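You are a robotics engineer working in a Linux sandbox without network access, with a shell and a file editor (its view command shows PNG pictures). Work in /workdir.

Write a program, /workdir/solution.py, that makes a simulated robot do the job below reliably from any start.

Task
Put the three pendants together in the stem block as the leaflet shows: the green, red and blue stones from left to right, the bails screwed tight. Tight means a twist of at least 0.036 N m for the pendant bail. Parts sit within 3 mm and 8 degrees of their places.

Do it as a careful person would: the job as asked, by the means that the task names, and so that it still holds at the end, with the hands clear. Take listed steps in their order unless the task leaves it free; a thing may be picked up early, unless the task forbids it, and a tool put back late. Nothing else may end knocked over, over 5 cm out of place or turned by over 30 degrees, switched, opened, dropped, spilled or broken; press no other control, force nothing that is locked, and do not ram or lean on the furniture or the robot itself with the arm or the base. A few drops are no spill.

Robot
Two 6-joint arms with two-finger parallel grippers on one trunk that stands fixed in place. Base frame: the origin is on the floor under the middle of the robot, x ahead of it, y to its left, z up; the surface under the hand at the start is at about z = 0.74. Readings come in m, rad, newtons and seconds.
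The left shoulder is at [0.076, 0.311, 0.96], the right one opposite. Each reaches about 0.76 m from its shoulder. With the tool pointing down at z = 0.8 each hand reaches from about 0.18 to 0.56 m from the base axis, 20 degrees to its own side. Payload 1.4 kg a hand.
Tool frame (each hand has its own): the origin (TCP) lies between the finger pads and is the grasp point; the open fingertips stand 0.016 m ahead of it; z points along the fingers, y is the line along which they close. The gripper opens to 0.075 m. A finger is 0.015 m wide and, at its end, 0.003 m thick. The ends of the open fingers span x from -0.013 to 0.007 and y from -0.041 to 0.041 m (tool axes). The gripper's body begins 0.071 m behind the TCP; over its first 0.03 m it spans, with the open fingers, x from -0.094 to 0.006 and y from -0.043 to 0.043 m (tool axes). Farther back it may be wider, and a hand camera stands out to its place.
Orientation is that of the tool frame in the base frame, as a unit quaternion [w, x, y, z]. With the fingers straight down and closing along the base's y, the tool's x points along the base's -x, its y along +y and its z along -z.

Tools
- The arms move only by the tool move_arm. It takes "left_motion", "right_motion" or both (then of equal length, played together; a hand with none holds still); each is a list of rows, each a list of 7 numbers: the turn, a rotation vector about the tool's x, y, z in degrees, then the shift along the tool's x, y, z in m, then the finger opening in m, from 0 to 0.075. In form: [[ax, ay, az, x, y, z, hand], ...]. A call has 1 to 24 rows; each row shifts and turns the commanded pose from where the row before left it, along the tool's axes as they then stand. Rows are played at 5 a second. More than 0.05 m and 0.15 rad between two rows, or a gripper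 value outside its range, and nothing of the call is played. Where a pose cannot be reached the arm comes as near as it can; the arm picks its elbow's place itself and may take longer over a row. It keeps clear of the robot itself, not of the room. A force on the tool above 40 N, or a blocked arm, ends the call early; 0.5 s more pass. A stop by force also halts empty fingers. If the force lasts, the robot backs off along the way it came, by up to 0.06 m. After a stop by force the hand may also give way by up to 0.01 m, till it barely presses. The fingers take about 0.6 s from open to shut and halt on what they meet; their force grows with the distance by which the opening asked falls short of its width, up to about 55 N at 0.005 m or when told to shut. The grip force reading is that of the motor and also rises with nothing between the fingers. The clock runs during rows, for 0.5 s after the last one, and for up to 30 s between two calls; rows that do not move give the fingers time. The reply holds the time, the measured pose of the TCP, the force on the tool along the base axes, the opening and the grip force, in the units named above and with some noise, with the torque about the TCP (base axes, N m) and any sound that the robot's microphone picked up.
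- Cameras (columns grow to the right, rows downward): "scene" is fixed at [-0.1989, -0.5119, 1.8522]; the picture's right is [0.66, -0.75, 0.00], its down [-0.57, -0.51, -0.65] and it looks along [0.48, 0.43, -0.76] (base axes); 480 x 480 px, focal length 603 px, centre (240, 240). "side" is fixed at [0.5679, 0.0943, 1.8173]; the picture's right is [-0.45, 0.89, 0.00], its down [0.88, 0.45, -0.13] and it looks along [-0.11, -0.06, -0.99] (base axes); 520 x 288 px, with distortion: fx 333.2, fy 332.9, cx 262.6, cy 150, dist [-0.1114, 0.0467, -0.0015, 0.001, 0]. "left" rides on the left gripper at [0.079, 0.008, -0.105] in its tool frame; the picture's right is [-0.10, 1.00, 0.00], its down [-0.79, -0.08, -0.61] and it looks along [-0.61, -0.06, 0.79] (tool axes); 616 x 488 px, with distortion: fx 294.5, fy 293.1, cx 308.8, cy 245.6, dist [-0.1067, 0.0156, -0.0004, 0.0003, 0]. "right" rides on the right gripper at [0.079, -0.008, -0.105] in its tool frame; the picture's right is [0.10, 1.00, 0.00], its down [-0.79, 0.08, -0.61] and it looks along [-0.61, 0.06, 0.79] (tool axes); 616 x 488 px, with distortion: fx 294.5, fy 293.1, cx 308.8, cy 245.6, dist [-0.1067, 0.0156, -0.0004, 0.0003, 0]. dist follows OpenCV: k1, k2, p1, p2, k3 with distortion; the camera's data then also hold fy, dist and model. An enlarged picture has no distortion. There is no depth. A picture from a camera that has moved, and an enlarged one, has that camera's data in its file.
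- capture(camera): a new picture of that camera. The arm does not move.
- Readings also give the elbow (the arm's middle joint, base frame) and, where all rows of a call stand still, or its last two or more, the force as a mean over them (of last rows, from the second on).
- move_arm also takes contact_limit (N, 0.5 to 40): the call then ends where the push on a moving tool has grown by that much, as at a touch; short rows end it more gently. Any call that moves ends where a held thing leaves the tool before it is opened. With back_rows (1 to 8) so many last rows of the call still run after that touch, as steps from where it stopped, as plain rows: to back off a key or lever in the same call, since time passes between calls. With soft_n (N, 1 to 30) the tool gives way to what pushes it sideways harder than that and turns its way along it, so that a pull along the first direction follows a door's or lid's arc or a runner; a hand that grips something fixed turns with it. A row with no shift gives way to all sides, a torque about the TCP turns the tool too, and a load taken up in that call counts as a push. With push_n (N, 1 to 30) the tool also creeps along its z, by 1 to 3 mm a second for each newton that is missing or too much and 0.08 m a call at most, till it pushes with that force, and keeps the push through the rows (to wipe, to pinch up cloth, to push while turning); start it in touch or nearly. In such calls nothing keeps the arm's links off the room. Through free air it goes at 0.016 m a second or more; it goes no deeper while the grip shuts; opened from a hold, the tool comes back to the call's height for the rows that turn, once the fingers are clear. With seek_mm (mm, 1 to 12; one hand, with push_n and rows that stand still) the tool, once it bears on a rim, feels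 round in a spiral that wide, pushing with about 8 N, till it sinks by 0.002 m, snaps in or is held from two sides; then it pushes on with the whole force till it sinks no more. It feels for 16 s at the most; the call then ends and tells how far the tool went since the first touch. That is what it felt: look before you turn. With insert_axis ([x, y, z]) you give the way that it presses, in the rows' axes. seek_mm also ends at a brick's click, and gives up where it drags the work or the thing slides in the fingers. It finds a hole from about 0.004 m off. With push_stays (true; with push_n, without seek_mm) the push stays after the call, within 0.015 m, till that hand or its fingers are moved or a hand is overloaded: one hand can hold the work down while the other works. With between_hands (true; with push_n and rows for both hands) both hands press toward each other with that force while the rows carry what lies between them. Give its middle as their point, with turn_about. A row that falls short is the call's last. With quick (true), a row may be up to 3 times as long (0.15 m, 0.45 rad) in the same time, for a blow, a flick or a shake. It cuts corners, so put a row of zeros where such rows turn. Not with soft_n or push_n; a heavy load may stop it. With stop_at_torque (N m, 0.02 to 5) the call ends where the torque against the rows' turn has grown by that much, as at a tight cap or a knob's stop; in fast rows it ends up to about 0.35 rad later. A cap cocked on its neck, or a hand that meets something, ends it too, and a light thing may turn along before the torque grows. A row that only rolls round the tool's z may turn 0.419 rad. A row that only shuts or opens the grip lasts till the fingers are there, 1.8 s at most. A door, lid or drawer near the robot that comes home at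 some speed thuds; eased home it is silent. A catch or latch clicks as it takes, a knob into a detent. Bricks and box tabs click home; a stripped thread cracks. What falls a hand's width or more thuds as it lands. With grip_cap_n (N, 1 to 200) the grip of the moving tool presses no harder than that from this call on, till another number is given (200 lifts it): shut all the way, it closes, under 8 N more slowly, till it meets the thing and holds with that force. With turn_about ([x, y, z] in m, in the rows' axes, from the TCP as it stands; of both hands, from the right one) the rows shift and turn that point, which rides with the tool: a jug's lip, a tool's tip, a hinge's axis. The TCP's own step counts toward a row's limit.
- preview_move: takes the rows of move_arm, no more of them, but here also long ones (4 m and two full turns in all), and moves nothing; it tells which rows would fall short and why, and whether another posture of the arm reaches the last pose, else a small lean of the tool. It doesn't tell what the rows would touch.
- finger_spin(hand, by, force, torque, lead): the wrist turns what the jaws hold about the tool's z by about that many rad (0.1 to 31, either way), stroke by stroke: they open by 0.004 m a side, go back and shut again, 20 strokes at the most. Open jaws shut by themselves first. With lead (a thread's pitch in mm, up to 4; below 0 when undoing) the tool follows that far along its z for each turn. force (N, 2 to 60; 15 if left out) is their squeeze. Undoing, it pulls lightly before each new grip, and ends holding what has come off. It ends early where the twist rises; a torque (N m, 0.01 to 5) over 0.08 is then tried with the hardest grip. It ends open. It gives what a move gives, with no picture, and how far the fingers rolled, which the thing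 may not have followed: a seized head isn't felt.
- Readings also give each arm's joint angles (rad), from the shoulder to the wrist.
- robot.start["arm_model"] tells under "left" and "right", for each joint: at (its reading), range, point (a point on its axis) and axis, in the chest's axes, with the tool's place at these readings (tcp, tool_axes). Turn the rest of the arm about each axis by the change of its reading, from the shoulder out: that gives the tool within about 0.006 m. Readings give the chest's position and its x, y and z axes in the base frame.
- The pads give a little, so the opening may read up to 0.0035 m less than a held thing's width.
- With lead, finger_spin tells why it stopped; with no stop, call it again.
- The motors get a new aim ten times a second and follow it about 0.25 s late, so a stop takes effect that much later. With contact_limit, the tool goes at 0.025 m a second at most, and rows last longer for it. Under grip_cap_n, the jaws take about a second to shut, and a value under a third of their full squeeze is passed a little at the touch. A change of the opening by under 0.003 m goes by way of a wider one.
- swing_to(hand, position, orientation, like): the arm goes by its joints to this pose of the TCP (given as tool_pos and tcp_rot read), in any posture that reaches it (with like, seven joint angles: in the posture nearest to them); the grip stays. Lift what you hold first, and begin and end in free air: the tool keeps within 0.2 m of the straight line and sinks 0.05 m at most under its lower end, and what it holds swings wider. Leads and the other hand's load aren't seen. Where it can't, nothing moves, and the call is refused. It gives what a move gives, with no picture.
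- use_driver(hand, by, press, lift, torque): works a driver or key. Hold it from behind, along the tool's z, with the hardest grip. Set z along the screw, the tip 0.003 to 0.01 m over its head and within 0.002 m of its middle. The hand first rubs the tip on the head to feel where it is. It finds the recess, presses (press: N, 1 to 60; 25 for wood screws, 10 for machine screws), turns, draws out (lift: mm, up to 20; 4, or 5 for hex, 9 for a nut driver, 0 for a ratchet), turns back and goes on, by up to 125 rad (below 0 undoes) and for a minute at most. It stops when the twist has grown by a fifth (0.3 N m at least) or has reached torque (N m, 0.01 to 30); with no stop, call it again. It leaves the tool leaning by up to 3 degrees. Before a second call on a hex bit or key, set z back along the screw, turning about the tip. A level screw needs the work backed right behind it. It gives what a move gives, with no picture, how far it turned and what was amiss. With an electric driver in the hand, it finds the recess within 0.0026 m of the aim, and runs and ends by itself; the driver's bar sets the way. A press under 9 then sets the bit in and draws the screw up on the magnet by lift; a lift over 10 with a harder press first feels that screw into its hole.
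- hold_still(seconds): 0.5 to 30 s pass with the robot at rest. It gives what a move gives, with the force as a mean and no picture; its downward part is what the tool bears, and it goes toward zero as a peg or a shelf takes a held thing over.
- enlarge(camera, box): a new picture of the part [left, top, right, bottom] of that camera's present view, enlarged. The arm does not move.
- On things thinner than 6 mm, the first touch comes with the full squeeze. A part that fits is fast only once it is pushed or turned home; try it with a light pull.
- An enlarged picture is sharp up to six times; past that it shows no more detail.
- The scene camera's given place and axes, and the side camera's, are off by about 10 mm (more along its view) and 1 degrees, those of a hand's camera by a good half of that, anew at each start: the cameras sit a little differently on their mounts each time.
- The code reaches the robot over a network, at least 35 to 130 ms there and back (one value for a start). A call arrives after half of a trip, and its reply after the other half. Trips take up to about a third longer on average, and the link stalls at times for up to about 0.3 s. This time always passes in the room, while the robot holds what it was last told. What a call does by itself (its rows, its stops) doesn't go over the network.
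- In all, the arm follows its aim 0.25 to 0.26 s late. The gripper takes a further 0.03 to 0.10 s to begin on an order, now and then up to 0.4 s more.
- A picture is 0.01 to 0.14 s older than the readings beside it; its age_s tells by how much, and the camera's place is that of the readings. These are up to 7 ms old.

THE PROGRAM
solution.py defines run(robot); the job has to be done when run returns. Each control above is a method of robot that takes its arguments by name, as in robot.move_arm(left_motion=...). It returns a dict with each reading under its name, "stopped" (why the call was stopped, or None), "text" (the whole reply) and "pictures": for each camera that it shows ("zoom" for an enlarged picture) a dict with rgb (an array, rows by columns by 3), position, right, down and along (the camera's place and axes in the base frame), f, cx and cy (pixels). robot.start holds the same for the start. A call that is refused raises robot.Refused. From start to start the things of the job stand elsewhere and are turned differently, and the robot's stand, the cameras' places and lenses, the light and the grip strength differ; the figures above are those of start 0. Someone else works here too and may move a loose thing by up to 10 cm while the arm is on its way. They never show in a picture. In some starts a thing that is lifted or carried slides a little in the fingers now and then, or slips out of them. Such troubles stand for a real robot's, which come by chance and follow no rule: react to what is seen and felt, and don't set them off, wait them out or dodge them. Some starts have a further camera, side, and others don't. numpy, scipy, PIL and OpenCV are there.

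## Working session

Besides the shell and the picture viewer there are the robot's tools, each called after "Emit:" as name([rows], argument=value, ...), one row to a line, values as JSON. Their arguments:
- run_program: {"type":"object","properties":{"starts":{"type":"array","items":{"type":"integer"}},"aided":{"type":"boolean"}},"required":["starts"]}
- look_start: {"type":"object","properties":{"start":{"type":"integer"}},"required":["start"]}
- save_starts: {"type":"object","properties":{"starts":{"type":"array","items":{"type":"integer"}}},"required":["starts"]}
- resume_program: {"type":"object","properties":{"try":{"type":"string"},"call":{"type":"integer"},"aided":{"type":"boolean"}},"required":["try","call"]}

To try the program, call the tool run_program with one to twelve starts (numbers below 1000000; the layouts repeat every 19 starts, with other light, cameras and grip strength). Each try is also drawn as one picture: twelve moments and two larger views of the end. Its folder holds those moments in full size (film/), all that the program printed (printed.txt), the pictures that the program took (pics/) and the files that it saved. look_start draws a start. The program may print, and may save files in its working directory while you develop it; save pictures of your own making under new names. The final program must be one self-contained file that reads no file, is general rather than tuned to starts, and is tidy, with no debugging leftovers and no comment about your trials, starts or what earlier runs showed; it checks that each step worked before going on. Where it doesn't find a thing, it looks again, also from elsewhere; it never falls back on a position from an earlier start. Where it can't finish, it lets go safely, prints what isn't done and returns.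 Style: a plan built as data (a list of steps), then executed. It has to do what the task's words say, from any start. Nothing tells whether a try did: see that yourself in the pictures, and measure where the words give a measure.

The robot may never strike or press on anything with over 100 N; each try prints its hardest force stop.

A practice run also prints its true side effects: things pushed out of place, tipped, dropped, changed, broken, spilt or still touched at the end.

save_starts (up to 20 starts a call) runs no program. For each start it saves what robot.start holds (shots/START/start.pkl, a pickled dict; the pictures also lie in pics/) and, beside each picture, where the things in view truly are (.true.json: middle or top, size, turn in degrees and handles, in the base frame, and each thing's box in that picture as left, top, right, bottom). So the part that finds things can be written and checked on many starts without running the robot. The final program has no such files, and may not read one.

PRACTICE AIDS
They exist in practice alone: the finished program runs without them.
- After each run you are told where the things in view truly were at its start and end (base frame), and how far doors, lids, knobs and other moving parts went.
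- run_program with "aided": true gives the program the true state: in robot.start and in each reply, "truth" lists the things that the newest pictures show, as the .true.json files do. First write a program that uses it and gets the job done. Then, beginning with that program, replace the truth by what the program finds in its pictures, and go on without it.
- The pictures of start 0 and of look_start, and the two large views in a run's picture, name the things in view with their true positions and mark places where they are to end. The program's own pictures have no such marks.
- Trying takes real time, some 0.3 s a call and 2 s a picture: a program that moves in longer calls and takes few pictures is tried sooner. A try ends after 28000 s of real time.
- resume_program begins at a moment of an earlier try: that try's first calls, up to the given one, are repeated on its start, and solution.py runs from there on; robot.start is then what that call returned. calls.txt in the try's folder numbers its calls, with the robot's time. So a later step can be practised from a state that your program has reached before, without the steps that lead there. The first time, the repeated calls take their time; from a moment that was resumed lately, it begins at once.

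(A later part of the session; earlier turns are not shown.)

```bash
cd /workdir && cat src/50_scene.py src/60_arm.py
```

```text
GRID_STEP = 2 * MM
GRID = np.stack(np.meshgrid(np.arange(.17, .8, GRID_STEP), np.arange(-.62, .62, GRID_STEP), indexing="ij"), -1)
WOOD_TINT, GREY_TINT = np.array([.7, -.47]), np.array([.2, .33])
STONE_TINTS = {"green": np.array([-1.3, -.45]), "red": np.array([2.2, -.25]), "blue": np.array([-.1, 1.7])}
FACETS = unit(np.array([way for way in itertools.product((-1, 0, 1), (-1, 0, 1), (0, 1)) if any(way)]))


def behind_box(eye, points, solid):
    """Whether the lines from the eye to the points run into a box."""
    ends = (np.array([solid.min(0), solid.max(0)])[:, None] - eye) / (points - eye + 1e-12)
    return np.maximum(ends.min(0).max(-1), 0) < np.minimum(ends.max(0).min(-1), 1.002)


class Scene(Belief):
    """The belief about the arms and the things, and how pictures bear on it."""

    def __init__(self):
        super().__init__()
        self.shapes, self.table_tints = {}, {}
        self.doubt_arms()

    def doubt_arms(self):
        """Give the arms' errors their full uncertainty, keeping the present estimates."""
        for side in SIDES:
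            parent = None
            for link, value, deviations in (("base", arm_base(side), spread((14, 8, 4), (.4, 1, .1))),
                                            ("joints", JOINT_ERRORS, JOINT_SPREAD),
                                            ("tool", np.eye(4), spread(.5, .15)),
                                            ("camera", camera_mount(side), spread(6, .45))):
                self.put((side, link), self.values.get((side, link), value), deviations, parent)
                parent = side, link

    def add(self, name, shape, frame, deviations, parent=None):
        self.shapes[name] = shape
        self.put(name, frame, deviations, parent)

    def hang(self, name, parent, deviations, frame=None):
        """Let a thing ride with another one from now on."""
        frame = self.frame(name) if frame is None else frame
        self.put(name, inverse(self.frame(parent)) @ frame, deviations, parent)

    def slabs(self):
        return [name for name, shape in self.shapes.items() if shape.cue is not None]

    def points(self, name):
        return carry(self.frame(name), np.concatenate(self.shapes[name].solids))

    def floor(self, place):
        """The height of the surface under a place."""
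        tops = [0]
        for name in self.slabs():
            spot = carry(inverse(self.frame(name)), place)[:2]
            for solid in (*self.shapes[name].solids, *self.shapes[name].fixtures):
                low, high = solid[:, :2].min(0), solid[:, :2].max(0)
                if ((low < spot) & (spot < high) & (high - low > .02)).all():
                    tops.append(solid[:, 2].max())
        return TABLE + max(tops)

    def room(self, *ignored):
        """A measure of how near some points come to the table and the things on it."""
        walls = []
        for name, shape in self.shapes.items():
            if name not in ignored:
                frame = self.frame(name)
                normals = FACETS @ rot(yaw_of(frame) * Z).T
                walls += [np.c_[normals, (carry(frame, solid) @ normals.T).max(0)] for solid in (*shape.solids, *shape.fixtures)]
        normals, offsets = np.split(np.array(walls), [3], -1)

        def clearance(points):
            low = points[points[:, 2] < TABLE + .1]
            return (normals @ low.T - offsets).max(1).min(initial=points[:, 2].min() - TABLE)
        return clearance

    def camera(self, view):
        """Go to the moment of a view; gives the name of its camera."""
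        self.read(view.side, view.reading)
        return view.side, "camera"

    def hider(self, view, others=()):
        """A test for points in the camera frame that lie behind the hand or the other things."""
        world = inverse(self.frame(self.camera(view)))
        tool = inverse(self.values[view.side, "camera"])
        hand = [Cone(carry(tool, solid)) for solid in finger_solids(view.reading.opening) + [HAND_BODY]]
        frames, slabs = {name: world @ self.frame(name) for name in others}, self.slabs()
        things = [Cone(carry(frame, solid)) for name, frame in frames.items()
                  if name not in slabs and view.shows(frame[:3, 3], -200) for solid in self.shapes[name].solids]
        boxes = [(inverse(frame), solid) for name, frame in frames.items() if name in slabs
                 for solid in (*self.shapes[name].solids, *self.shapes[name].fixtures)]

        def hidden(points):
            covered = np.any([cone.covers(points, .004 + 2 / view.focal) for cone in hand], 0)
            for cone in things:
                covered |= cone.covers(points, 2 / view.focal) & (norm(points) > cone.distance)
            for back, solid in boxes:
                covered |= behind_box(back[:3, 3], carry(back, points), solid)
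            return covered
        return hidden

    def match(self, view, name):
        """Fit a thing in a view; None if too little of it shows."""
        others = [other for other in self.shapes if other != name]
        return view.fit(self.shapes[name], *self.expect(name, self.camera(view)), self.hider(view, others))

    def see(self, view, name, least=.55):
        """Fit a thing in a view and take the result in; tells whether it was there."""
        fit = self.match(view, name)
        if fit is None or fit.support < least or fit.surprise > 5:
            return False
        self.absorb(name, self.camera(view), fit)
        return True

    def see_fingers(self, view):
        """Find how the camera sits on the hand from the fingers' outline."""
        names = (view.side, "tool"), self.camera(view)
        frame, covariance = self.expect(*names)
        fit = view.fit(Shape(finger_solids(view.reading.opening), cue=(-1, .5, .5)), frame, covariance,
                       lambda points: carry(inverse(frame), points)[:, 2] < -.035)
        if fit is None or fit.support < .65:
            return False
        self.absorb(*names, fit)
        return True

    def top_view(self, view, height):
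        """A view's tones on the grid at some height, relative to the table's, and where it shows the grid."""
        eye = self.frame(self.camera(view))
        points = carry(inverse(eye), np.dstack([GRID, np.full(GRID.shape[:2], height)]))
        shown = view.shows(points) & (norm(points) < 2 * (eye[2, 3] - height))
        shown[shown] = ~self.hider(view)(points[shown])
        tones = view.sample(cv2.GaussianBlur(view.tones, None, 1), view.project(points))
        seen = tones[shown]
        table = np.median(seen[seen[:, 1] < np.percentile(seen[:, 1], 15) + .15], 0)
        self.table_tints.setdefault(view.side, table[1:])
        return tones - table, shown

    def find_slab(self, views, tint, length, width, allowed=True):
        """The level pose of the rectangle (mm) that best matches a tint in the views, and how well."""
        votes, counts = np.zeros((2, *GRID.shape[:2]), np.float32)
        for view in views:
            tones, shown = self.top_view(view, TABLE + .01)
            votes += shown * np.where((norm(tones[..., 1:] - tint) < .5 * norm(tint)) & (tones[..., 0] < .9), 1, -1)
            counts += shown
        best = -np.inf, None
        window = GRID[:161, :161] - GRID[80, 80]
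        for yaw in np.arange(-180, 0, 5) * DEG:
            beyond = (np.abs(window @ rot(yaw * Z)[:2, :2]) - np.array([length, width]) * MM / 2).max(-1)
            inner, outer = beyond < 0, (beyond > .005) & (beyond < .025)
            match = cv2.filter2D(votes / np.maximum(counts, 1), -1, inner / inner.sum() - .5 * outer / outer.sum(),
                                 borderType=cv2.BORDER_CONSTANT) * allowed
            if match.max() > best[0]:
                best = match.max(), level_pose(*GRID.reshape(-1, 2)[match.argmax()], TABLE, yaw)
        return best[::-1]

    def blobs(self, view):
        """Unknown things in a view that are neither table nor wood: (colour or "metal", place, area)."""
        eye = self.frame(self.camera(view))
        pixels = np.stack(np.meshgrid(*[np.arange(0, n, 2.0) for n in view.size]), -1)
        rays = view.rays(pixels)
        falls = -rays @ eye[2, :3]
        points = rays * ((eye[2, 3] - TABLE - .01) / np.maximum(falls, 1e-3))[..., None]
        places = carry(eye, points)
        shown = (falls > .45 * norm(rays)) & ((places[..., :2] > GRID[0, 0]) & (places[..., :2] < GRID[-1, -1])).all(-1)
        tones = cv2.GaussianBlur(view.tones, None, max(.8, .6 * MM * view.focal / (eye[2, 3] - TABLE)))[::2, ::2]
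        known = [name for name, shape in self.shapes.items() if not shape.fixtures]
        shown[shown] = ~self.hider(view, known)(2 * points[shown])
        tints = tones[..., 1:] - self.table_tints[view.side]
        off_ground = tints - np.clip(tints @ WOOD_TINT / (WOOD_TINT @ WOOD_TINT), 0, 1.4)[..., None] * WOOD_TINT
        masks = {colour: (norm(tints - tint) < .6 * norm(tint)) | ((unit(tints) @ unit(tint) > .93) & (norm(tints) > norm(tint)))
                 for colour, tint in STONE_TINTS.items()}
        masks = {colour: mask & (norm(off_ground) > .45) for colour, mask in masks.items()}
        stones = cv2.dilate(np.any(list(masks.values()), 0).astype(np.uint8), np.ones((7, 7))) > 0
        masks["metal"] = (off_ground @ unit(GREY_TINT) > .17) & ~stones
        areas = (2 * points[..., 2] / view.focal) ** 2 / norm(rays)
        found = []
        for label, mask in masks.items():
            count, numbers = cv2.connectedComponents(cv2.dilate((mask & shown).astype(np.uint8), np.ones((3, 3))))
            for number in range(1, count):
                blob = (numbers == number) & mask & shown
                if 25 * MM ** 2 < areas[blob].sum() < 1600 * MM ** 2:
                    found.append((label, places[blob].mean(0), areas[blob].sum()))
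        return found


    def plate_vote(self, view):
        """Positive if a view shows the block's plate at its front or a bare back; negative for the reverse."""
        block = self.expect("block", self.camera(view))[0]
        hidden, vote = self.hider(view, [name for name in self.shapes if name != "block"]), 0
        for sign in (1, -1):
            face = np.array([(x, -27.5 * sign, 10) for x in range(-30, 31, 5)]) * MM
            points = carry(block, face)
            points = points[view.shows(points) & ~hidden(points)]
            if len(points) > 5 and -sign * unit(inverse(block)[:3, 3] - face.mean(0))[1] > .25:
                vote += sign * (2 * np.mean(view.sample(view.tones, view.project(points)[None])[..., 2] < -.9) - 1)
        return vote


# ---------------------------------------------------------------- moving an arm

FRICTION = np.array([3, 8, 8, 6, 4, 3]) * 1e-3
FINE = spread((.2, .2, .3), .7)
PINCH = np.array([.4, 0, 12]) * MM
CRUISE = TABLE + .11


def bearing(side, place):
    """The direction from an arm's base to a place."""
    x, y = (place - arm_base(side)[:3, 3])[:2]
    return np.arctan2(y, x)


class Arm:
    """An arm, steered in the scene's frame. Each joint's command leads it by what its friction holds back."""

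    def __init__(self, robot, scene, side):
        self.robot, self.scene, self.side = robot, scene, side
        self.tool, self.eye = (side, "tool"), (side, "camera")
        self.opening, self.command, self.parked = OPEN, None, False
        self.note(robot.start)

    def note(self, reply, command=None):
        """Take in a reply. Without a command, or after a stop, the motors' aim is only roughly known."""
        sign = SIDES[self.side]
        angles = np.delete(reply[f"{self.side}_joint angles"], 2) - np.pi / 2 * np.array([0, 0, 1, 1, 1, 0])
        joints = angles * (-sign, 1, 1, 1, sign, sign)
        self.in_step = command is not None and not reply["stopped"] and self.in_step
        self.command = joints if command is None or reply["stopped"] else command
        self.reading = Reading(joints, self.command - joints, reply[f"{self.side}_gripper_width"])
        self.scene.read(self.side, self.reading)

    def frame(self):
        self.scene.read(self.side, self.reading)
        return self.scene.frame(self.tool)

    def joints_for(self, goal, margin=0.0):
        """The angles that the motors read with the tool at a pose; None if it is out of reach."""
        values = self.scene.values
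        true = joints = solve_joints(inverse(values[self.side, "base"]) @ goal @ inverse(values[self.tool]))
        if true is None:
            return None
        for _ in range(1 if margin else 3):
            joints = true - Reading(joints, self.reading.lead, 0).gains() @ values[self.side, "joints"]
        return joints if ((joints > LOWEST + margin) & (joints < HIGHEST - margin)).all() else None

    def joints_near(self, goal):
        """The angles for a pose, with the fingers tilted outwards as far as it takes to reach it."""
        hinge = rot(bearing(self.side, goal[:3, 3]) * Z) @ Y
        for tilt in np.arange(0, 60, 2) * DEG:
            joints = self.joints_for(nudged(goal, np.r_[0, 0, 0, -tilt * hinge]))
            if joints is not None:
                return joints
        raise Trouble(f"the {self.side} arm cannot reach {goal[:3, 3].round(3)}")

    def play(self, commands, pace=.03, rest=1, **options):
        """Go through a list of joint commands."""
        path = [chain(self.command)[0]]
        for start, end in itertools.pairwise([self.command, *commands]):
            way = gap(chain(end)[0], path[-1])
            count = int(np.ceil(max(norm(way[:3]) / pace, norm(way[3:]) / .11) - 1e-6))
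            path += [chain(joints)[0] for joints in np.linspace(start, end, count + 1)[1:]]
        steps = [inverse(here) @ there for here, there in itertools.pairwise(path)] + rest * [np.eye(4)]
        rows = [np.r_[rotvec(step[:3, :3]) / DEG, step[:3, 3], self.opening].tolist() for step in steps]
        for first in range(0, len(rows), 24):
            reply = self.robot.move_arm(**{f"{self.side}_motion": rows[first:first + 24]}, **options)
            self.note(reply, commands[-1])
            self.parked = False
            if reply["stopped"]:
                raise Trouble(f"the {self.side} arm stopped: {reply['stopped']}")

    def grip(self, opening, force=200):
        self.opening = opening
        self.play([self.command], rest=2, grip_cap_n=force)

    def swing(self, goal):
        """A wide move through free air; it also makes the motors' aim known."""
        command = self.joints_near(goal)
        aim = arm_base(self.side) @ chain(command)[0]
        turn = Rotation.from_matrix(aim[:3, :3]).as_quat()[[3, 0, 1, 2]]
        reply = self.robot.swing_to(hand=self.side, position=aim[:3, 3].tolist(), orientation=turn.tolist())
        self.in_step, self.parked = True, False
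        self.note(reply, command)

    def travel(self, goal):
        """Up, over and down to a pose."""
        if self.frame()[2, 3] < CRUISE - .01:
            self.glide(raised(self.frame(), CRUISE - self.frame()[2, 3]), pace=.02)
        if not self.in_step:
            self.swing(raised(self.frame(), .02))
        start, first = self.frame(), self.reading.joints
        over = raised(goal, max(0, CRUISE - goal[2, 3]))
        last = self.joints_near(over)
        ends, route = [chain(joints)[0][:3, 3] for joints in (first, last)], [first]
        for share in np.linspace(0, 1, 3 + int(norm(over[:3, 3] - start[:3, 3]) / .028))[1:]:
            between = first + share * (last - first)
            straight = solve_joints(pose(ends[0] + share * (ends[1] - ends[0]), chain(between)[0][:3, :3]))
            route.append(straight if straight is not None and ((straight > LOWEST) & (straight < HIGHEST)).all() else between)
        drop = over[2, 3] - goal[2, 3]
        route += [self.joints_near(raised(goal, height)) for height in np.arange(0, drop, .02)[::-1]]
        lead, commands = self.reading.lead, []
        for before, joints in itertools.pairwise(route):
            lead = np.clip(lead + 4 * (joints - before), -FRICTION, FRICTION)
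            commands.append(joints + lead)
        self.play(commands, rest=2)

    def glide(self, goal, focus=PINCH, pace=.008, most_lead=.035, **options):
        """A short, exact move of a point on the tool. Joints that would only turn back a little are left alone."""
        here, joints, lead = self.frame(), self.reading.joints, self.reading.lead
        needed = self.joints_near(goal) - joints
        tool, origins, turns = chain(joints)
        axes = np.einsum("jab,jb->ja", turns, AXES)
        slopes = np.c_[np.cross(axes, carry(tool, focus) - origins), axes].T / FINE[:, None]
        steps = [used * np.linalg.lstsq(slopes * used, slopes @ needed, rcond=None)[0] for used in itertools.product((0, 1), repeat=6)]
        step = min(steps, key=lambda s: norm(slopes @ (s - needed)) ** 2 + np.sum(s * lead < 0) + .1 * np.count_nonzero(s))
        if not step.any():
            return
        new_lead = np.where(step, np.sign(step) * np.clip(np.sign(step) * lead, FRICTION, most_lead), lead)
        errors = self.scene.values[self.side, "joints"]
        start = joints + new_lead - (Reading(joints, new_lead, 0).gains() - self.reading.gains()) @ errors
        way = gap(goal, here)
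        shares = np.linspace(0, 1, 2 + int(norm(way[:3]) / .016))[1:]
        route = [self.joints_near(nudged(here, share * way)) - joints + share * (step - needed) for share in shares]
        self.play([start] + [start + offset for offset in route], pace, **options)

    def miss(self, goal, focus=PINCH):
        return carry(goal, focus) - carry(self.frame(), focus)

    def settle(self, goal, focus=PINCH, tolerance=.4 * MM):
        for _ in range(6):
            self.glide(goal, focus)
            if norm(self.miss(goal, focus)) < tolerance:
                break

    def park(self):
        if not self.parked:
            sign = SIDES[self.side]
            self.travel(pose((.25, .42 * sign, .95), hand_axes(.5 * sign)))
            self.parked = True

    def look(self, points=None, margin=.02):
        """A view from the hand's camera, whole or enlarged on some points."""
        lens = self.robot.start["pictures"][self.side]
        size = np.array(lens["rgb"].shape[1::-1])
        middle = half = size / 2
        if points is not None:
            seen = carry(inverse(self.frame() @ self.scene.values[self.eye]), points)
            flat = seen[:, :2] / seen[:, 2:]
            pixels = flat / (1 + .107 * norm(flat)[:, None] ** 2) * lens["f"] + (lens["cx"], lens["cy"])
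            extent = np.ptp(pixels, axis=0) + 2 * margin * lens["f"] / seen[:, 2].mean()
            half = half * np.clip((extent / size).max(), 1 / 5, 1)
            middle = np.clip((pixels.min(0) + pixels.max(0)) / 2, half, size - half)
        reply = self.robot.enlarge(camera=self.side, box=np.r_[middle - half, middle + half].round().astype(int).tolist())
        picture = reply["pictures"]["zoom"]
        axes = Rotation.from_matrix(np.c_[picture["right"], picture["down"], picture["along"]]).as_matrix()
        joints = solve_joints(inverse(arm_base(self.side)) @ pose(picture["position"], axes) @ inverse(camera_mount(self.side)))
        self.reading = Reading(joints, self.command - joints, self.reading.opening)
        return View(picture, self.side, self.reading)
```

```bash
cd /workdir && cat src/70_plan.py src/80_job.py src/90_run.py
```

```text
# ---------------------------------------------------------------- choosing grasps and ways

HOVER = 40 * MM
BENCH = level_pose(.305, 0, TABLE, -90 * DEG)
NEAR_EDGE, LEAFLET_FOOT = .175, .665


@dataclass
class Grasp:
    arm: Arm
    axes: np.ndarray  # the tool's axes at the pick
    opening: float
    end: np.ndarray   # the tool's pose where it lets go


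def pinching(place, axes):
    """The tool pose that has a place between its fingertips."""
    return pose(place - axes @ (PINCH - 4 * MM * axes[2, 0] * X), axes)


def strain(arm, tool):
    """How awkward a pose is for an arm; infinite if it cannot come down on it."""
    joints = arm.joints_for(tool, .06)
    if joints is None or joints[2] < -1.05 or arm.joints_for(raised(tool, HOVER), .02) is None:
        return np.inf
    tilt = np.arccos(-tool[2, 2].clip(-1, 1))
    return (tilt / .45) ** 2 + (joints[4] / .7) ** 2 + (joints[5] / 1.4) ** 2 + 5 * max(0, -.65 - joints[2])


def crowding(clearance, arm, tool, opening):
    """How cramped the hand is at a pose; infinite if it touches something."""
    free = clearance(carry(raised(tool, 4 * MM), hand_points(arm.side, opening)))
    sight = np.linspace(PINCH, camera_mount(arm.side)[:3, 3], 40)
    return np.inf if free < 1 * MM else 2 * max(0, 4 - free / MM) + 2 * (clearance(carry(tool, sight)) < 0)


def headings_for(kind, frame):
    """The directions along which the fingers may lie on a part, each with a cost."""
    axis = frame[:3, 2]
    if kind in (STEM, BAIL) and abs(axis[2]) < .7:
        return [(np.arctan2(axis[1], axis[0]) + (flip + skew) * DEG, abs(skew) / 3) for flip in (0, 180) for skew in (0, -12, 12, -24, 24)]
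    return [(yaw_of(frame) + turn * DEG, 0) for turn in range(0, 360, 90 if kind is STEM else 15)]


def best_grasp(scene, arms, name, kind, ending):
    """The cheapest grasp of a part, given the cost and pose of an ending for each way of holding it."""
    frame, clearance = scene.frame(name), scene.room(name)
    place = carry(frame, kind.grip * Z)
    options = []
    for arm, (heading, cost), tilt in itertools.product(arms, headings_for(kind, frame), range(-35, 50, 5)):
        tool = pinching(place, hand_axes(heading, tilt * DEG))
        options.append((cost + strain(arm, tool), arm, tool))
    least, best = np.inf, None
    for cost, arm, tool in sorted(options, key=lambda option: option[0]):
        if cost >= least:
            break
        cramp, opening = min((crowding(clearance, arm, tool, kind.width + spare * MM) + extra, kind.width + spare * MM)
                             for spare, extra in ((14, 0), (9, 1), (6, 3)))
        if cost + cramp < least:
            last, end = ending(arm, inverse(tool) @ frame)
            if cost + cramp + last < least:
                least, best = cost + cramp + last, Grasp(arm, tool[:3, :3], opening, end)
    return best


def seating(scene, name, kind, seat):
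    """An ending with the part on its seat. A bail has to be held along its axis, to be spun."""
    clearance = scene.room(name)

    def ending(arm, held):
        if held[2, 2] > -np.cos((4 if kind is BAIL else 47) * DEG) or abs(held[1, 2]) > .2:
            return np.inf, None
        tools = [seat @ level_pose(0, 0, kind.let_go, turn * DEG) @ inverse(held) for turn in range(0, 360, 90 if kind is STEM else 15)]
        costs = [strain(arm, tool) for tool in tools]
        costs = [cost + (crowding(clearance, arm, raised(tool, 4 * MM), kind.width + 6 * MM) if cost < np.inf else 0)
                 for cost, tool in zip(costs, tools)]
        return min(costs), tools[np.argmin(costs)]
    return ending


def block_gaps(places, yaw, points):
    """How far the block stays from the nearest of some points, for each of its places."""
    offsets = (points[:, :2] - places[..., None, :2]) @ rot(yaw * Z)[:2, :2]
    return (np.abs(offsets) - BLOCK.solids[0].max(0)[:2]).max(-1).min(-1, initial=np.inf)


def drag_route(scene):
    """The block's poses on its cheapest way to the bench, round the boards and, if it can be, round the loose parts."""
    start = scene.frame("block")
    shifts = np.meshgrid(np.arange(-28, 10), np.arange(-20, 21), indexing="ij")
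    places, yaws = start[:2, 3] + .012 * np.stack(shifts, -1), yaw_of(start) + np.arange(0, 360, 7.5) * DEG
    fixed = np.concatenate([carry(scene.frame(f"{side} board"), edge_points(box(220, 200, 0, 0)[::2], .015)) for side in SIDES]
                           + [np.linspace((x, -.4, 0), (x, .4, 0), 60) for x in (NEAR_EDGE, LEAFLET_FOOT)])
    loose = np.concatenate([scene.points(name)[::20] for name in scene.shapes if name not in scene.slabs()])
    to_fixed, to_loose = (np.stack([block_gaps(places, yaw, points) for yaw in yaws], -1) for points in (fixed, loose))
    toll = 1 + 40 * np.clip(1 - to_fixed / .022, 0, None) ** 3 + 8 * np.clip(1.5 - to_loose / .02, 0, 1)
    astray = np.clip(np.abs(places - BENCH[:2, 3]) - (.022, .025), 0, None).sum(-1)[..., None] / .012
    askew = np.clip(np.abs(wrapped(yaws - yaw_of(BENCH))) / DEG - 8, 0, None) / 7.5
    moves = np.array([move for move in itertools.product((-1, 0, 1), repeat=3) if any(move)])
    toll[[0, -1]] = toll[:, [0, -1]] = np.inf
    cost, onward = 200 * (astray + askew) + 2 * toll, np.full(toll.shape, -1)
    for _, (number, move) in itertools.product(range(40), enumerate(moves)):
        through = np.roll(cost, -move, (0, 1, 2)) + norm(move) * toll
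        onward[through < cost], cost = number, np.minimum(cost, through)
    route = [(28, 20, 0)]
    while onward[route[-1]] >= 0:
        route.append(tuple((route[-1] + moves[onward[route[-1]]]) % toll.shape))
    return [level_pose(*places[i, j], TABLE, yaws[k]) for i, j, k in route]


def block_grasp(scene, arms, route):
    """The arm and the tool's pose on the block that take it farthest along a route, and how far."""
    clearance = scene.room("block")
    best = -np.inf, None
    for arm, along, flip, tilt in itertools.product(arms, range(-90, 91, 30), (0, np.pi), (0, 15, 30)):
        hold = pinching(np.array([along, 0, 9]) * MM, hand_axes(flip, tilt * DEG))
        costs = []
        for frame in route:
            cost = strain(arm, frame @ hold)
            if cost == np.inf or crowding(clearance, arm, frame @ hold, 56 * MM if costs else 70 * MM) == np.inf:
                break
            costs.append(cost)
        merit = len(costs) - np.mean(costs) - abs(along) / 25 if len(costs) > 1 else -np.inf
        if merit > best[0]:
            best = merit, (arm, hold, len(costs))
    if best[1] is None:
        raise Trouble("no hand can get hold of the block")
    return best[1]


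# ---------------------------------------------------------------- the steps of the job

@dataclass(frozen=True)
class Part:
    name: str
    kind: Kind
    slot: int             # which socket it belongs to
    label: str = "metal"  # its colour
    home: tuple = None    # the board on which it is laid out, and its row and height there in mm


# Places to look at, for the left arm: x, y, distance, and the hand's tilt, lean and roll.
LOOKOUTS = [(.53, .28, .32, 25, 0, 0), (.53, .27, .2, 10, 25, 70), (.44, .25, .12, 0, 0, 0), (.53, .27, .2, 30, -25, -70),
            (.64, .3, .25, 35, 0, 0), (.6, .04, .25, 40, 0, 0), (.48, .02, .3, 30, 0, 0), (.46, .05, .18, 20, -20, 60),
            (.44, .06, .17, 20, 15, -60), (.34, .05, .24, 12, 0, 0)]


def lookout(side, x, y, distance, tilt, lean, roll):
    sign = SIDES[side]
    place = np.array([x, sign * y, TABLE + .01])
    axes = hand_axes(bearing(side, place), tilt * DEG, sign * lean * DEG, sign * roll * DEG)
    return pose(place - distance * axes[:, 2], axes)


class Job:
    def __init__(self, robot):
        self.robot, self.scene = robot, Scene()
        self.arms = [Arm(robot, self.scene, side) for side in SIDES]
        self.mounted = []

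    def use(self, arm):
        """Get the other arm out of the way."""
        for other in self.arms:
            if other is not arm:
                other.park()
        return arm

    def observe(self, arm, *names, margin=.025):
        """Look at some things and what is round them; tells which of them were seen."""
        scene = self.scene
        view = arm.look(np.concatenate([scene.points(name) for name in names]), margin)
        for name in scene.slabs():
            if name not in names:
                scene.see(view, name)
        return [name for name in names if scene.see(view, name)]

    # ---- finding things

    def survey(self):
        """Find the boards and the block, and learn the arms' errors from seeing them from many sides."""
        scene, fingers, self.views = self.scene, [], []
        for arm in self.arms:
            arm.park()
        for arm in self.arms:
            self.use(arm).swing(pose((.26, .3 * SIDES[arm.side], .84), hand_axes(0, -20 * DEG)))
            fingers.append(arm.look(carry(arm.frame(), box(10, 90, -25, 16)), .015))
            if not scene.see_fingers(fingers[-1]):
                raise Trouble(f"the {arm.side} camera does not show the fingers")
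            for aim in LOOKOUTS:
                arm.swing(lookout(arm.side, *aim))
                self.views.append(arm.look())
        for side, sign in SIDES.items():
            own = [view for view in self.views if view.side == side]
            frame, _ = scene.find_slab(own[:1], WOOD_TINT, 220, 200, GRID[..., 1] * sign > .08)
            scene.add(f"{side} board", BOARDS[side], frame, spread((25, 25, 0), (0, 0, 8)))
            if sum([scene.see(view, f"{side} board") for view in own]) < 3:
                raise Trouble(f"the {side} board is not to be seen")
        scene.add("block", BLOCK, scene.find_slab(self.views, GREY_TINT, 220, 58)[0], np.zeros(6))
        scene.doubt_arms()
        for name in scene.slabs():
            scene.hang(name, None, spread((25, 25, 0), (0, 0, 8)))
        for view in fingers:
            scene.see_fingers(view)
        for view in self.views:
            for name in sorted(scene.slabs(), key=lambda name: name != f"{view.side} board"):
                scene.see(view, name)
        if sum(scene.plate_vote(view) for view in self.views) < 0:
            scene.values["block"] = scene.values["block"] @ level_pose(0, 0, 0, np.pi)

    def take_stock(self, parts):
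        for part in parts:
            if part.home:
                board, row, height = part.home
                frame = level_pose(SLOTS[part.slot] * MM, row * MM, height * MM)
                self.scene.add(part.name, part.kind.shape, frame, spread((.8, .8, .3), 1.5), board)
        self.find([part for part in parts if not part.home], self.views)

    def sweep(self):
        for arm in self.arms:
            for aim in LOOKOUTS:
                self.use(arm).travel(lookout(arm.side, *aim))
                yield arm.look()

    def find(self, parts, views=()):
        """Find loose parts in the given views, and else in new ones from all round."""
        missing, tried = list(parts), []
        for part in parts:
            self.scene.shapes.pop(part.name, None)
        for view in itertools.chain(views, self.sweep()):
            for label, place, area in self.scene.blobs(view):
                alike = [part for part in missing if part.label == label and part.kind.area[0] < area / MM ** 2 < part.kind.area[1]]
                if alike and all(norm(place - other) > .015 for other in tried) and (label != "metal" or place[0] < LEAFLET_FOOT):
                    if self.identify(alike[0], place):
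                        missing.remove(alike[0])
                    else:
                        tried.append(place)
            if not missing:
                return
        raise Trouble("not found: " + ", ".join(part.name for part in missing))

    def go_over(self, place, turn=0.0):
        """Bring the handier arm's camera over a place; None if neither gets there."""
        options = [(arm, pinching(place, hand_axes(bearing(arm.side, place) + turn, tilt * DEG)))
                   for arm in self.arms for tilt in range(0, 60, 10)]
        arm, tool = min(options, key=lambda option: strain(*option))
        if strain(arm, tool) == np.inf:
            return None
        self.use(arm).travel(raised(tool, .075))
        return arm

    def identify(self, part, place):
        """Look closely at a place, and enter the part in the scene if it lies there."""
        scene, kind, arm = self.scene, part.kind, self.go_over(place)
        if arm is None:
            return False
        view = arm.look(place[None], .045)
        for name in scene.slabs():
            scene.see(view, name)
        spots = [spot for label, spot, area in scene.blobs(view) if label == part.label and area > kind.area[0] * MM ** 2]
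        if not spots:
            return False
        spot, eye = min(spots, key=lambda spot: norm(spot - place)), scene.frame(arm.eye)[:3, 3]
        fits = []
        for height, tip, roll in kind.rests:
            for yaw in range(0, 360, 30) if tip == 90 else range(0, 180, 30) if kind in (STEM, BAIL) else [0]:
                middle = eye + (spot - eye) * (scene.floor(spot) + height * MM - eye[2]) / (spot[2] - eye[2])
                frame = pose(middle, rot(yaw * DEG * Z) @ rot(tip * DEG * Y) @ rot(roll * DEG * Z))
                scene.add(part.name, kind.shape, frame, spread((3, 3, 3), (12, 12, 12) if tip == 90 else (2, 2, 12)))
                fit = scene.match(view, part.name)
                if fit:
                    fits.append((fit.support - .02 * fit.surprise, scene.frame(arm.eye) @ fit.frame))
        merit, frame = max(fits, key=lambda fit: fit[0], default=(0, None))
        if merit > .6 and all(norm(gap(frame, scene.frame(other))[:3]) > .009 for other in scene.shapes if other != part.name):
            scene.add(part.name, kind.shape, frame, spread(2, 4))
            if scene.see(view, part.name):
                return True
        del scene.shapes[part.name]
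        return False

    # ---- the block

    def bring_block(self):
        """Slide the block to where both hands can work over it, with its plate towards the robot."""
        scene = self.scene
        for _ in range(8):
            route = drag_route(scene)
            if len(route) < 3:
                return
            arm, hold, count = block_grasp(scene, self.arms, route)
            self.use(arm).opening = 70 * MM
            arm.travel(raised(route[0] @ hold, HOVER))
            for height in (.02, 0):
                self.observe(arm, "block", margin=0)
                arm.settle(raised(scene.frame("block") @ hold, height), tolerance=MM)
            arm.grip(0)
            scene.hang("block", arm.tool, spread(1, .5))
            hold = inverse(scene.values["block"])
            for frame in route[1:count]:
                arm.glide(frame @ hold, pace=.012, most_lead=.08, rest=0)
            here = scene.frame("block")
            scene.hang("block", None, spread((6, 6, 0), (0, 0, 4)), level_pose(*here[:2, 3], TABLE, yaw_of(here)))
            arm.play([arm.reading.joints])
            arm.grip(70 * MM)
            arm.glide(raised(arm.frame(), .09), pace=.02)
            self.observe(arm, "block")
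        raise Trouble("the block does not get to its place")

    # ---- the parts

    def seat(self, part):
        """Where a part belongs, as things stand."""
        if part.kind is STEM:
            return self.scene.frame("block") @ level_pose(SLOTS[part.slot] * MM, 0, STEM.seat)
        return self.scene.frame(self.stack(part)[0]) @ level_pose(0, 0, part.kind.seat - STEM.seat)

    def stack(self, part):
        return [other.name for other in self.mounted if other.slot == part.slot and other != part]

    def pick(self, part, grasp):
        scene, arm, kind = self.scene, self.use(grasp.arm), part.kind

        def goal(height):
            return raised(pinching(carry(scene.frame(part.name), kind.grip * Z), grasp.axes), height)
        arm.opening = grasp.opening
        arm.travel(goal(HOVER))
        if not self.observe(arm, part.name, margin=.04):
            raise Trouble(f"the {part.name} is not where it was")
        for height in (.016, 0):
            arm.settle(goal(height), tolerance=.7 * MM)
            self.observe(arm, part.name)
        if norm(arm.miss(goal(0))) > .7 * MM:
            arm.settle(goal(0), tolerance=.5 * MM)
        before = inverse(arm.frame()) @ scene.frame(part.name)
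        arm.grip(0, kind.squeeze)
        before[1, 3] -= carry(before, kind.grip * Z)[1]
        scene.put(part.name, before, spread((.7, .4, .5), 2), arm.tool)
        arm.glide(raised(arm.frame(), HOVER))
        if not -4 * MM < arm.reading.opening - kind.width < 2.5 * MM or not self.observe(arm, part.name, margin=.012):
            raise Trouble(f"the {part.name} is not in the fingers")

    def insert(self, part, grasp):
        scene, arm, kind = self.scene, grasp.arm, part.kind
        entry = (BLOCK_TOP if kind is STEM else PIN_TIP) - kind.seat - kind.mouth

        def goal(height):
            seat, held = self.seat(part), scene.values[part.name]
            yaw = yaw_of(inverse(seat) @ grasp.end @ held)
            yaw -= wrapped(yaw, np.pi / 2) * (kind is STEM)
            return seat @ level_pose(0, 0, entry + height, yaw) @ inverse(held), carry(held, kind.mouth * Z)
        arm.travel(goal(.028)[0])
        for height in (.012, .005, .002, .002, .002):
            self.observe(arm, part.name, *self.stack(part))
            if height == .002 and norm(arm.miss(*goal(height))) < .5 * MM:
                break
            arm.settle(*goal(height))
        arm.glide(*goal(-.004), pace=.002)
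        self.observe(arm, part.name, *self.stack(part))
        if kind is BAIL:
            return
        arm.glide(*goal(kind.let_go - entry), pace=.004)
        self.observe(arm, part.name, *self.stack(part))
        here = scene.frame(part.name)
        arm.grip(kind.width + 8 * MM)
        seat = self.seat(part)
        scene.hang(part.name, "block" if kind is STEM else self.stack(part)[0], spread((.6, .6, 1), 2),
                   seat @ level_pose(0, 0, 0, yaw_of(inverse(seat) @ here)))
        arm.glide(raised(arm.frame(), HOVER))
        self.observe(arm, part.name, *self.stack(part))

    def mount(self, part):
        grasp = best_grasp(self.scene, self.arms, part.name, part.kind, seating(self.scene, part.name, part.kind, self.seat(part)))
        if grasp is None:
            raise Trouble(f"no hand can take the {part.name}")
        self.pick(part, grasp)
        self.insert(part, grasp)
        if part.kind is BAIL:
            arm = grasp.arm
            arm.note(self.robot.finger_spin(hand=arm.side, by=20, force=10, torque=.05, lead=1))
            arm.opening = arm.reading.opening
            arm.look(self.scene.points(part.name))
            arm.glide(raised(arm.frame(), HOVER))
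            self.scene.hang(part.name, self.stack(part)[0], spread(1, (2, 2, 40)), self.seat(part))
            self.observe(arm, part.name, *self.stack(part))
        self.mounted.append(part)

    def rest(self):
        for arm in self.arms:
            arm.park()


# ---------------------------------------------------------------- the plan

def three(name, kind, home=None):
    return [Part(f"{place} {name}", kind, slot, home=home) for slot, place in enumerate(("left", "middle", "right"))]


PARTS = [*three("stem", STEM, ("left board", 65, 34)),
         *three("lower dome", LOWER_DOME, ("left board", 0, 25.6)),
         *[Part(f"{colour} stone", STONE, slot, colour) for slot, colour in enumerate(("green", "red", "blue"))],
         *three("upper dome", UPPER_DOME, ("right board", 40.5, 27)),
         *three("bail", BAIL)]

PLAN = [("look round", Job.survey),
        ("find the parts", Job.take_stock, PARTS),
        ("bring the block near", Job.bring_block),
        *[(f"fit the {part.name}", Job.mount, part) for part in PARTS],
        ("take the hands away", Job.rest)]


def run(robot):
    job = Job(robot)
    for number, (_, step, *arguments) in enumerate(PLAN):
        try:
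            step(job, *arguments)
        except (Trouble, robot.Refused) as trouble:
            print(f"Stopped, since {trouble}. Not done: " + "; ".join(title for title, *_ in PLAN[number:]))
            return
```

```bash
cd /workdir && cat tools/build.py tools/wrap.py tools/replay.py tools/dev.py tools/lay.py tools/mont.py; ls runs | tail -30
```

```text
import glob,sys
a=dict(x.split('=',1) for x in sys.argv[1:] if '=' in x)
s=''.join(open(f).read() for f in sorted(glob.glob('/workdir/src/*.py')))
if 'final' not in sys.argv:
    s+=f"\n\nRESUME = {a.get('resume')!r}\nSTEPS = {a.get('steps')}\n"+open('/workdir/tools/wrap.py').read()
    if 'extra' in a: s+=open(a['extra']).read()
compile(s,'solution.py','exec');open('/workdir/solution.py','w').write(s);print(len(s.split('\n')),'lines')


# ======== development wrapper
import pickle, traceback, sys
np.set_printoptions(precision=1, suppress=True, linewidth=220)
TXT, REPLIES, HOOK = [], [], {}
def log(*a): TXT.append(f"{len(REPLIES)+OFFSET:4d} " + " ".join(str(x) for x in a))
def mm(v): return (np.asarray(v) * 1e3).round(1)
class Recorder:
    def __init__(s, robot): s._r = robot; s.start = robot.start; s.Refused = robot.Refused
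    def __getattr__(s, n):
        def call(**k):
            try: r = getattr(s._r, n)(**k)
            except s.Refused as e: log("REFUSED", n, e); raise
            q = dict(r); q["pictures"] = {c: {a: b for a, b in p.items() if a != "rgb"} for c, p in r.get("pictures", {}).items()}
            REPLIES.append((n, k, q))
            t = r.get("text", "")
            if n not in ("move_arm", "enlarge", "swing_to") or r.get("stopped") or "sound" in t.lower():
                log("!!", n, r.get("stopped"), " | ".join(l for l in t.split("\n") if not l.startswith(("left_", "right_", "chest"))))
            return r
        return call
def patch(cls, name, after=None, before=None):
    f = getattr(cls, name)
    def g(*a, **k):
        if before: before(*a, **k)
        r = f(*a, **k)
        if after: after(r, *a, **k)
        return r
    setattr(cls, name, g)
def tiltof(T): return round(np.arccos(np.clip(T[2, 2], -1, 1)) / DEG, 1)
_match = Scene.match
def match(s, view, name):
    exp = s.expect(name, s.camera(view))[0]; f = _match(s, view, name)
    if f is not None and sys._getframe(1).f_code.co_name == "see":
        R = s.frame(s.camera(view))[:3, :3]; g = gap(f.frame, exp)
        log(f"    fit {name}: sup {f.support:.2f} sur {f.surprise:.1f} d", mm(R @ g[:3]), (R @ g[3:] / DEG).round(1), "" if f.support >= .55 and f.surprise <= 5 else "REJ")
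        if "fit" in HOOK: HOOK["fit"](s, view, name, exp, f)
    elif f is None and name not in s.slabs() and sys._getframe(1).f_code.co_name == "see": log(f"    fit {name}: none")
    return f
Scene.match = match
def _glide(r, s, goal, focus=PINCH, **k):
    log(f"  glide {s.side[0]} miss", mm(s.miss(goal, focus)), (gap(goal, s.frame())[3:] / DEG).round(1), "z", mm(carry(s.frame(), focus)[2] - TABLE), "lead", mm(s.reading.lead).round().astype(int), "F", REPLIES[-1][2].get(s.side + "_force"))
patch(Arm, "glide", _glide)
patch(Arm, "travel", lambda r, s, goal, **k: log(f"  travel {s.side[0]}", mm(goal[:3, 3]), "tilt", round(180 - tiltof(goal)), "miss", mm(s.miss(goal)), "w", mm(s.reading.opening)))
patch(Arm, "grip", lambda r, s, *a, **k: log(f"  grip {s.side[0]}", a, "->", mm(s.reading.opening), REPLIES[-1][2].get(s.side + "_grip_force")))
def _obs(r, s, arm, *names, **k):
    for n in names:
        if n in s.scene.shapes:
            v = s.scene.values[n]; log(f"   = {n} in {s.scene.parents[n]}", mm(v[:3, 3]), "axis", (np.arcsin(v[:2, 2]) / DEG).round(1), "yaw", round(yaw_of(v) / DEG, 1))
patch(Job, "observe", _obs)
patch(Job, "identify", lambda r, s, part, place: log("identify", part.name, mm(place), r, *((mm(s.scene.frame(part.name)[:3, 3]), tiltof(s.scene.frame(part.name))) if r else ())))
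_init = Trouble.__init__
def tinit(s, *a): log("TROUBLE", *a); _init(s, *a)
Trouble.__init__ = tinit
class Saver(pickle.Pickler):
    def persistent_id(s, o):
        if isinstance(o, Recorder): return ("robot",)
        if isinstance(o, View): return ("view",)
        if isinstance(o, Part): return ("part", o.name)
        if isinstance(o, type) and globals().get(o.__name__) is o: return ("class", o.__name__)
        if isinstance(o, Shape): return ("shape", [k for k, v in SHAPES.items() if v is o][0])
SHAPES = dict(BOARDS, block=BLOCK, **{p.name: p.kind.shape for p in PARTS})
def load_state(path, robot):
    class Loader(pickle.Unpickler):
        def persistent_load(s, i):
            return robot if i[0] == "robot" else None if i[0] == "view" else globals()[i[1]] if i[0] == "class" else SHAPES[i[1]] if i[0] == "shape" else [p for p in PARTS if p.name == i[1]][0]
    return Loader(open(path, "rb")).load()
_run, OFFSET = run, 0
def run(robot):
    global OFFSET, Job
    rec = Recorder(robot); first = 0
    if RESUME:
        OFFSET, first, start, job = load_state(RESUME, rec); rec.start = start
        J = Job; Job = lambda robot: job
    def wrapped_step(k, title, step):
        def f(job, *a):
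            global Job
            if RESUME: Job = J
            log("STEP", k, title, "t", next((r[2]["t"] for r in REPLIES[::-1] if "t" in r[2]), 0))
            start = dict(rec.start, pictures={c: dict(p, rgb=np.zeros((*p["rgb"].shape[:2], 0))) for c, p in rec.start["pictures"].items()})
            if "fit" not in HOOK: Saver(open(f"state{k:02d}.pkl", "wb")).dump((len(REPLIES) + OFFSET, k, start, job))
            return step(job, *a)
        return f
    PLAN[:] = [(t, wrapped_step(k, t, f), *a) for k, (t, f, *a) in enumerate(PLAN) if k >= first and (STEPS is None or k in STEPS)]
    t0 = time.process_time()
    try: _run(rec)
    except Exception: log(traceback.format_exc()); print(traceback.format_exc()[-600:])
    finally:
        log("END cpu", round(time.process_time() - t0))
        if "fit" not in HOOK:
            open("log.txt", "w").write("\n".join(TXT) + "\n"); pickle.dump((robot.start, REPLIES), open("log.pkl", "wb"))
            for l in [l for l in TXT if "TROUBLE" in l][:6]: print(l[:110])
"""replay.py RUN calls... [cur] [w=..] [k=..] [cols=..] [crop=name]: overlays of the fits at these calls"""
import sys,os;sys.path.insert(0,'/workdir/tools')
from dev import *
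import cv2
from PIL import Image
class Stop(BaseException): pass
def replay(run,upto=10**9,cur=False,hook=None,pre=None):
    d=f'/workdir/runs/{run}';start,R=pickle.load(open(d+'/log.pkl','rb'))
    src=open(d+'/solution.py').read()
    if cur:
        k=src.index('\nRESUME = ');k2=src.index('# ======== development')
        src=''.join(open(f).read() for f in sorted(glob.glob('/workdir/src/*.py')))+src[k:k2]+open('/workdir/tools/wrap.py').read()
    m=types.ModuleType('sol');sys.modules['sol']=m;exec(compile(src,'sol','exec'),m.__dict__)
    m.time=types.SimpleNamespace(sleep=lambda s:None,process_time=m.time.process_time)
    class Robot:
        class Refused(Exception): pass
        n=0
        def __getattr__(s,name):
            def call(**k):
                if s.n>=len(R) or s.n+m.OFFSET>=upto: raise Stop
                n,_,r=R[s.n];s.n+=1
                if n!=name: print('diverged at',s.n+m.OFFSET);raise Stop
                r=dict(r);r['pictures']={c:dict(p,rgb=np.array(Image.open(pic(s.n,c)).convert('RGB'))) for c,p in r['pictures'].items()}
                return r
            return call
    def pic(n,c):
        return files[n]
    ns=[k+1 for k,x in enumerate(R) if x[0]=='enlarge']
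    files=m.FILES=dict(zip(ns,sorted(glob.glob(d+'/pics/*_zoom.png'),key=lambda f:int(f.split('/')[-1].split('_')[0]))[-len(ns):]))
    rb=Robot();rb.start=start;m.HOOK['fit']=(lambda *a:hook(m,rb.n+m.OFFSET,*a)) if hook else (lambda *a:None)
    if pre: pre(m)
    try: m.run(rb)
    except Stop: pass
    return m
def draw(v,items,k=2):
    im=cv2.resize(np.clip(255*(v.rgb/255)**.7,0,255).astype(np.uint8),None,fx=k,fy=k,interpolation=cv2.INTER_CUBIC)
    for pts,col in items:
        for u in v.project(pts): cv2.circle(im,tuple(np.round(((u+.5)*k-.5)*16).astype(int).tolist()),14,col,-1,cv2.LINE_AA,4)
    return im
if __name__=='__main__':
    o=dict(x.split('=') for x in sys.argv if '=' in x);calls=[int(x) for x in sys.argv[2:] if x.isdigit()];V={}
    def hook(m,n,sc,view,name,exp,f):
        if n in calls:
            h=sc.hider(view,[x for x in sc.shapes if x!=name]);ok=f.support>=.55 and f.surprise<=5
            V.setdefault(n,(view,[]))[1].append((view.outline(sc.shapes[name],f.frame,h,120)[0],(0,255,0) if ok else (255,0,0)))
    m=replay(sys.argv[1],max(calls),'cur' in sys.argv,hook)
    ims=[]
    for n in calls:
        if n in V: im=draw(*V[n],int(o.get('k',2)))
        else: im=np.array(Image.open(m.FILES[n-m.OFFSET]).convert('RGB').resize((1232,976)))
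        c=float(o.get('crop',1));H,W=im.shape[:2];im=im[int(H*(1-c)/2):int(H*(1+c)/2),int(W*(1-c)/2):int(W*(1+c)/2)].copy()
        cv2.putText(im,str(n),(5,25),0,.8,(255,255,0),2);ims.append(im)
    mont(ims,'/workdir/tmp/m.png',int(o.get('cols',3)),int(o.get('w',600)))
    if 'log' in sys.argv: print('\n'.join(m.TXT[-int(o.get('n',40)):]))
import glob,sys,pickle,json,types
sys.path[:0]=['/workdir/tools']
from mont import mont
from lay import truth
import numpy as np
np.set_printoptions(precision=2,suppress=True,linewidth=200)
def load(upto='99'):
    m=types.ModuleType('sol');sys.modules['sol']=m
    for f in sorted(glob.glob('/workdir/src/*.py')):
        if f.split('/')[-1][:2]<=upto: exec(compile(open(f).read(),f,'exec'),m.__dict__)
    return m
import json,glob,pickle,sys
def truth(s):
    T={}
    for f in sorted(glob.glob(f'shots/{s}/pics/*.true.json')):
        for t in json.load(open(f))['things']:
            T[(t['name'],tuple(t['centre']))]=t
    return list(T.values())
if __name__=='__main__':
  for s in map(int,sys.argv[1:]):
    T=truth(s);d=pickle.load(open(f'shots/{s}/start.pkl','rb'))
    print('==',s,len(T),d['left_tool_pos'],d['right_tool_pos'],d['chest position'],d['pictures']['scene']['position'])
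    for n in ['stem block','pendant stem','pierced dome','stone','bail']:
        print('  ',n,' | '.join(f"{t['name'][0] if n=='stone' else ''}{t['centre'][0]:.3f} {t['centre'][1]:.3f} {t['centre'][2]:.3f} y{t['yaw']:.0f} t{t['tilt']}" for t in T if n in t['name']), set(tuple(t['size']) for t in T if n in t['name']) if n!='pierced dome' else '')
import sys
from PIL import Image, ImageDraw
def mont(files,out,cols=3,w=None,label=True):
    ims=[Image.open(f).convert('RGB') if isinstance(f,str) else (f if isinstance(f,Image.Image) else Image.fromarray(f)) for f in files]
    if w: ims=[i.resize((w,int(i.height*w/i.width)),Image.LANCZOS) for i in ims]
    W=max(i.width for i in ims);H=max(i.height for i in ims)
    rows=(len(ims)+cols-1)//cols
    o=Image.new('RGB',(W*min(cols,len(ims)),H*rows))
    d=ImageDraw.Draw(o)
    for k,i in enumerate(ims):
        o.paste(i,((k%cols)*W,(k//cols)*H))
        if label and isinstance(files[k],str): d.text(((k%cols)*W+3,(k//cols)*H+3),'/'.join(files[k].split('/')[-3:]),fill=(255,255,0))
    o.save(out)
if __name__=='__main__':
    mont(sys.argv[4:],sys.argv[1],int(sys.argv[2]),int(sys.argv[3]) or None)
002_start0
003_start2
005_start2
005_start8
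005_start9
006_start9
007_start9
008_start9
009_start2
009_start8
009_start9
010_start8
010_start9
011_start8
012_start0
012_start10
012_start13
012_start2
012_start4
012_start5
012_start6
012_start8
013_start1
013_start9
014_start1
014_start2
015_start1
015_start2
016_start1
```

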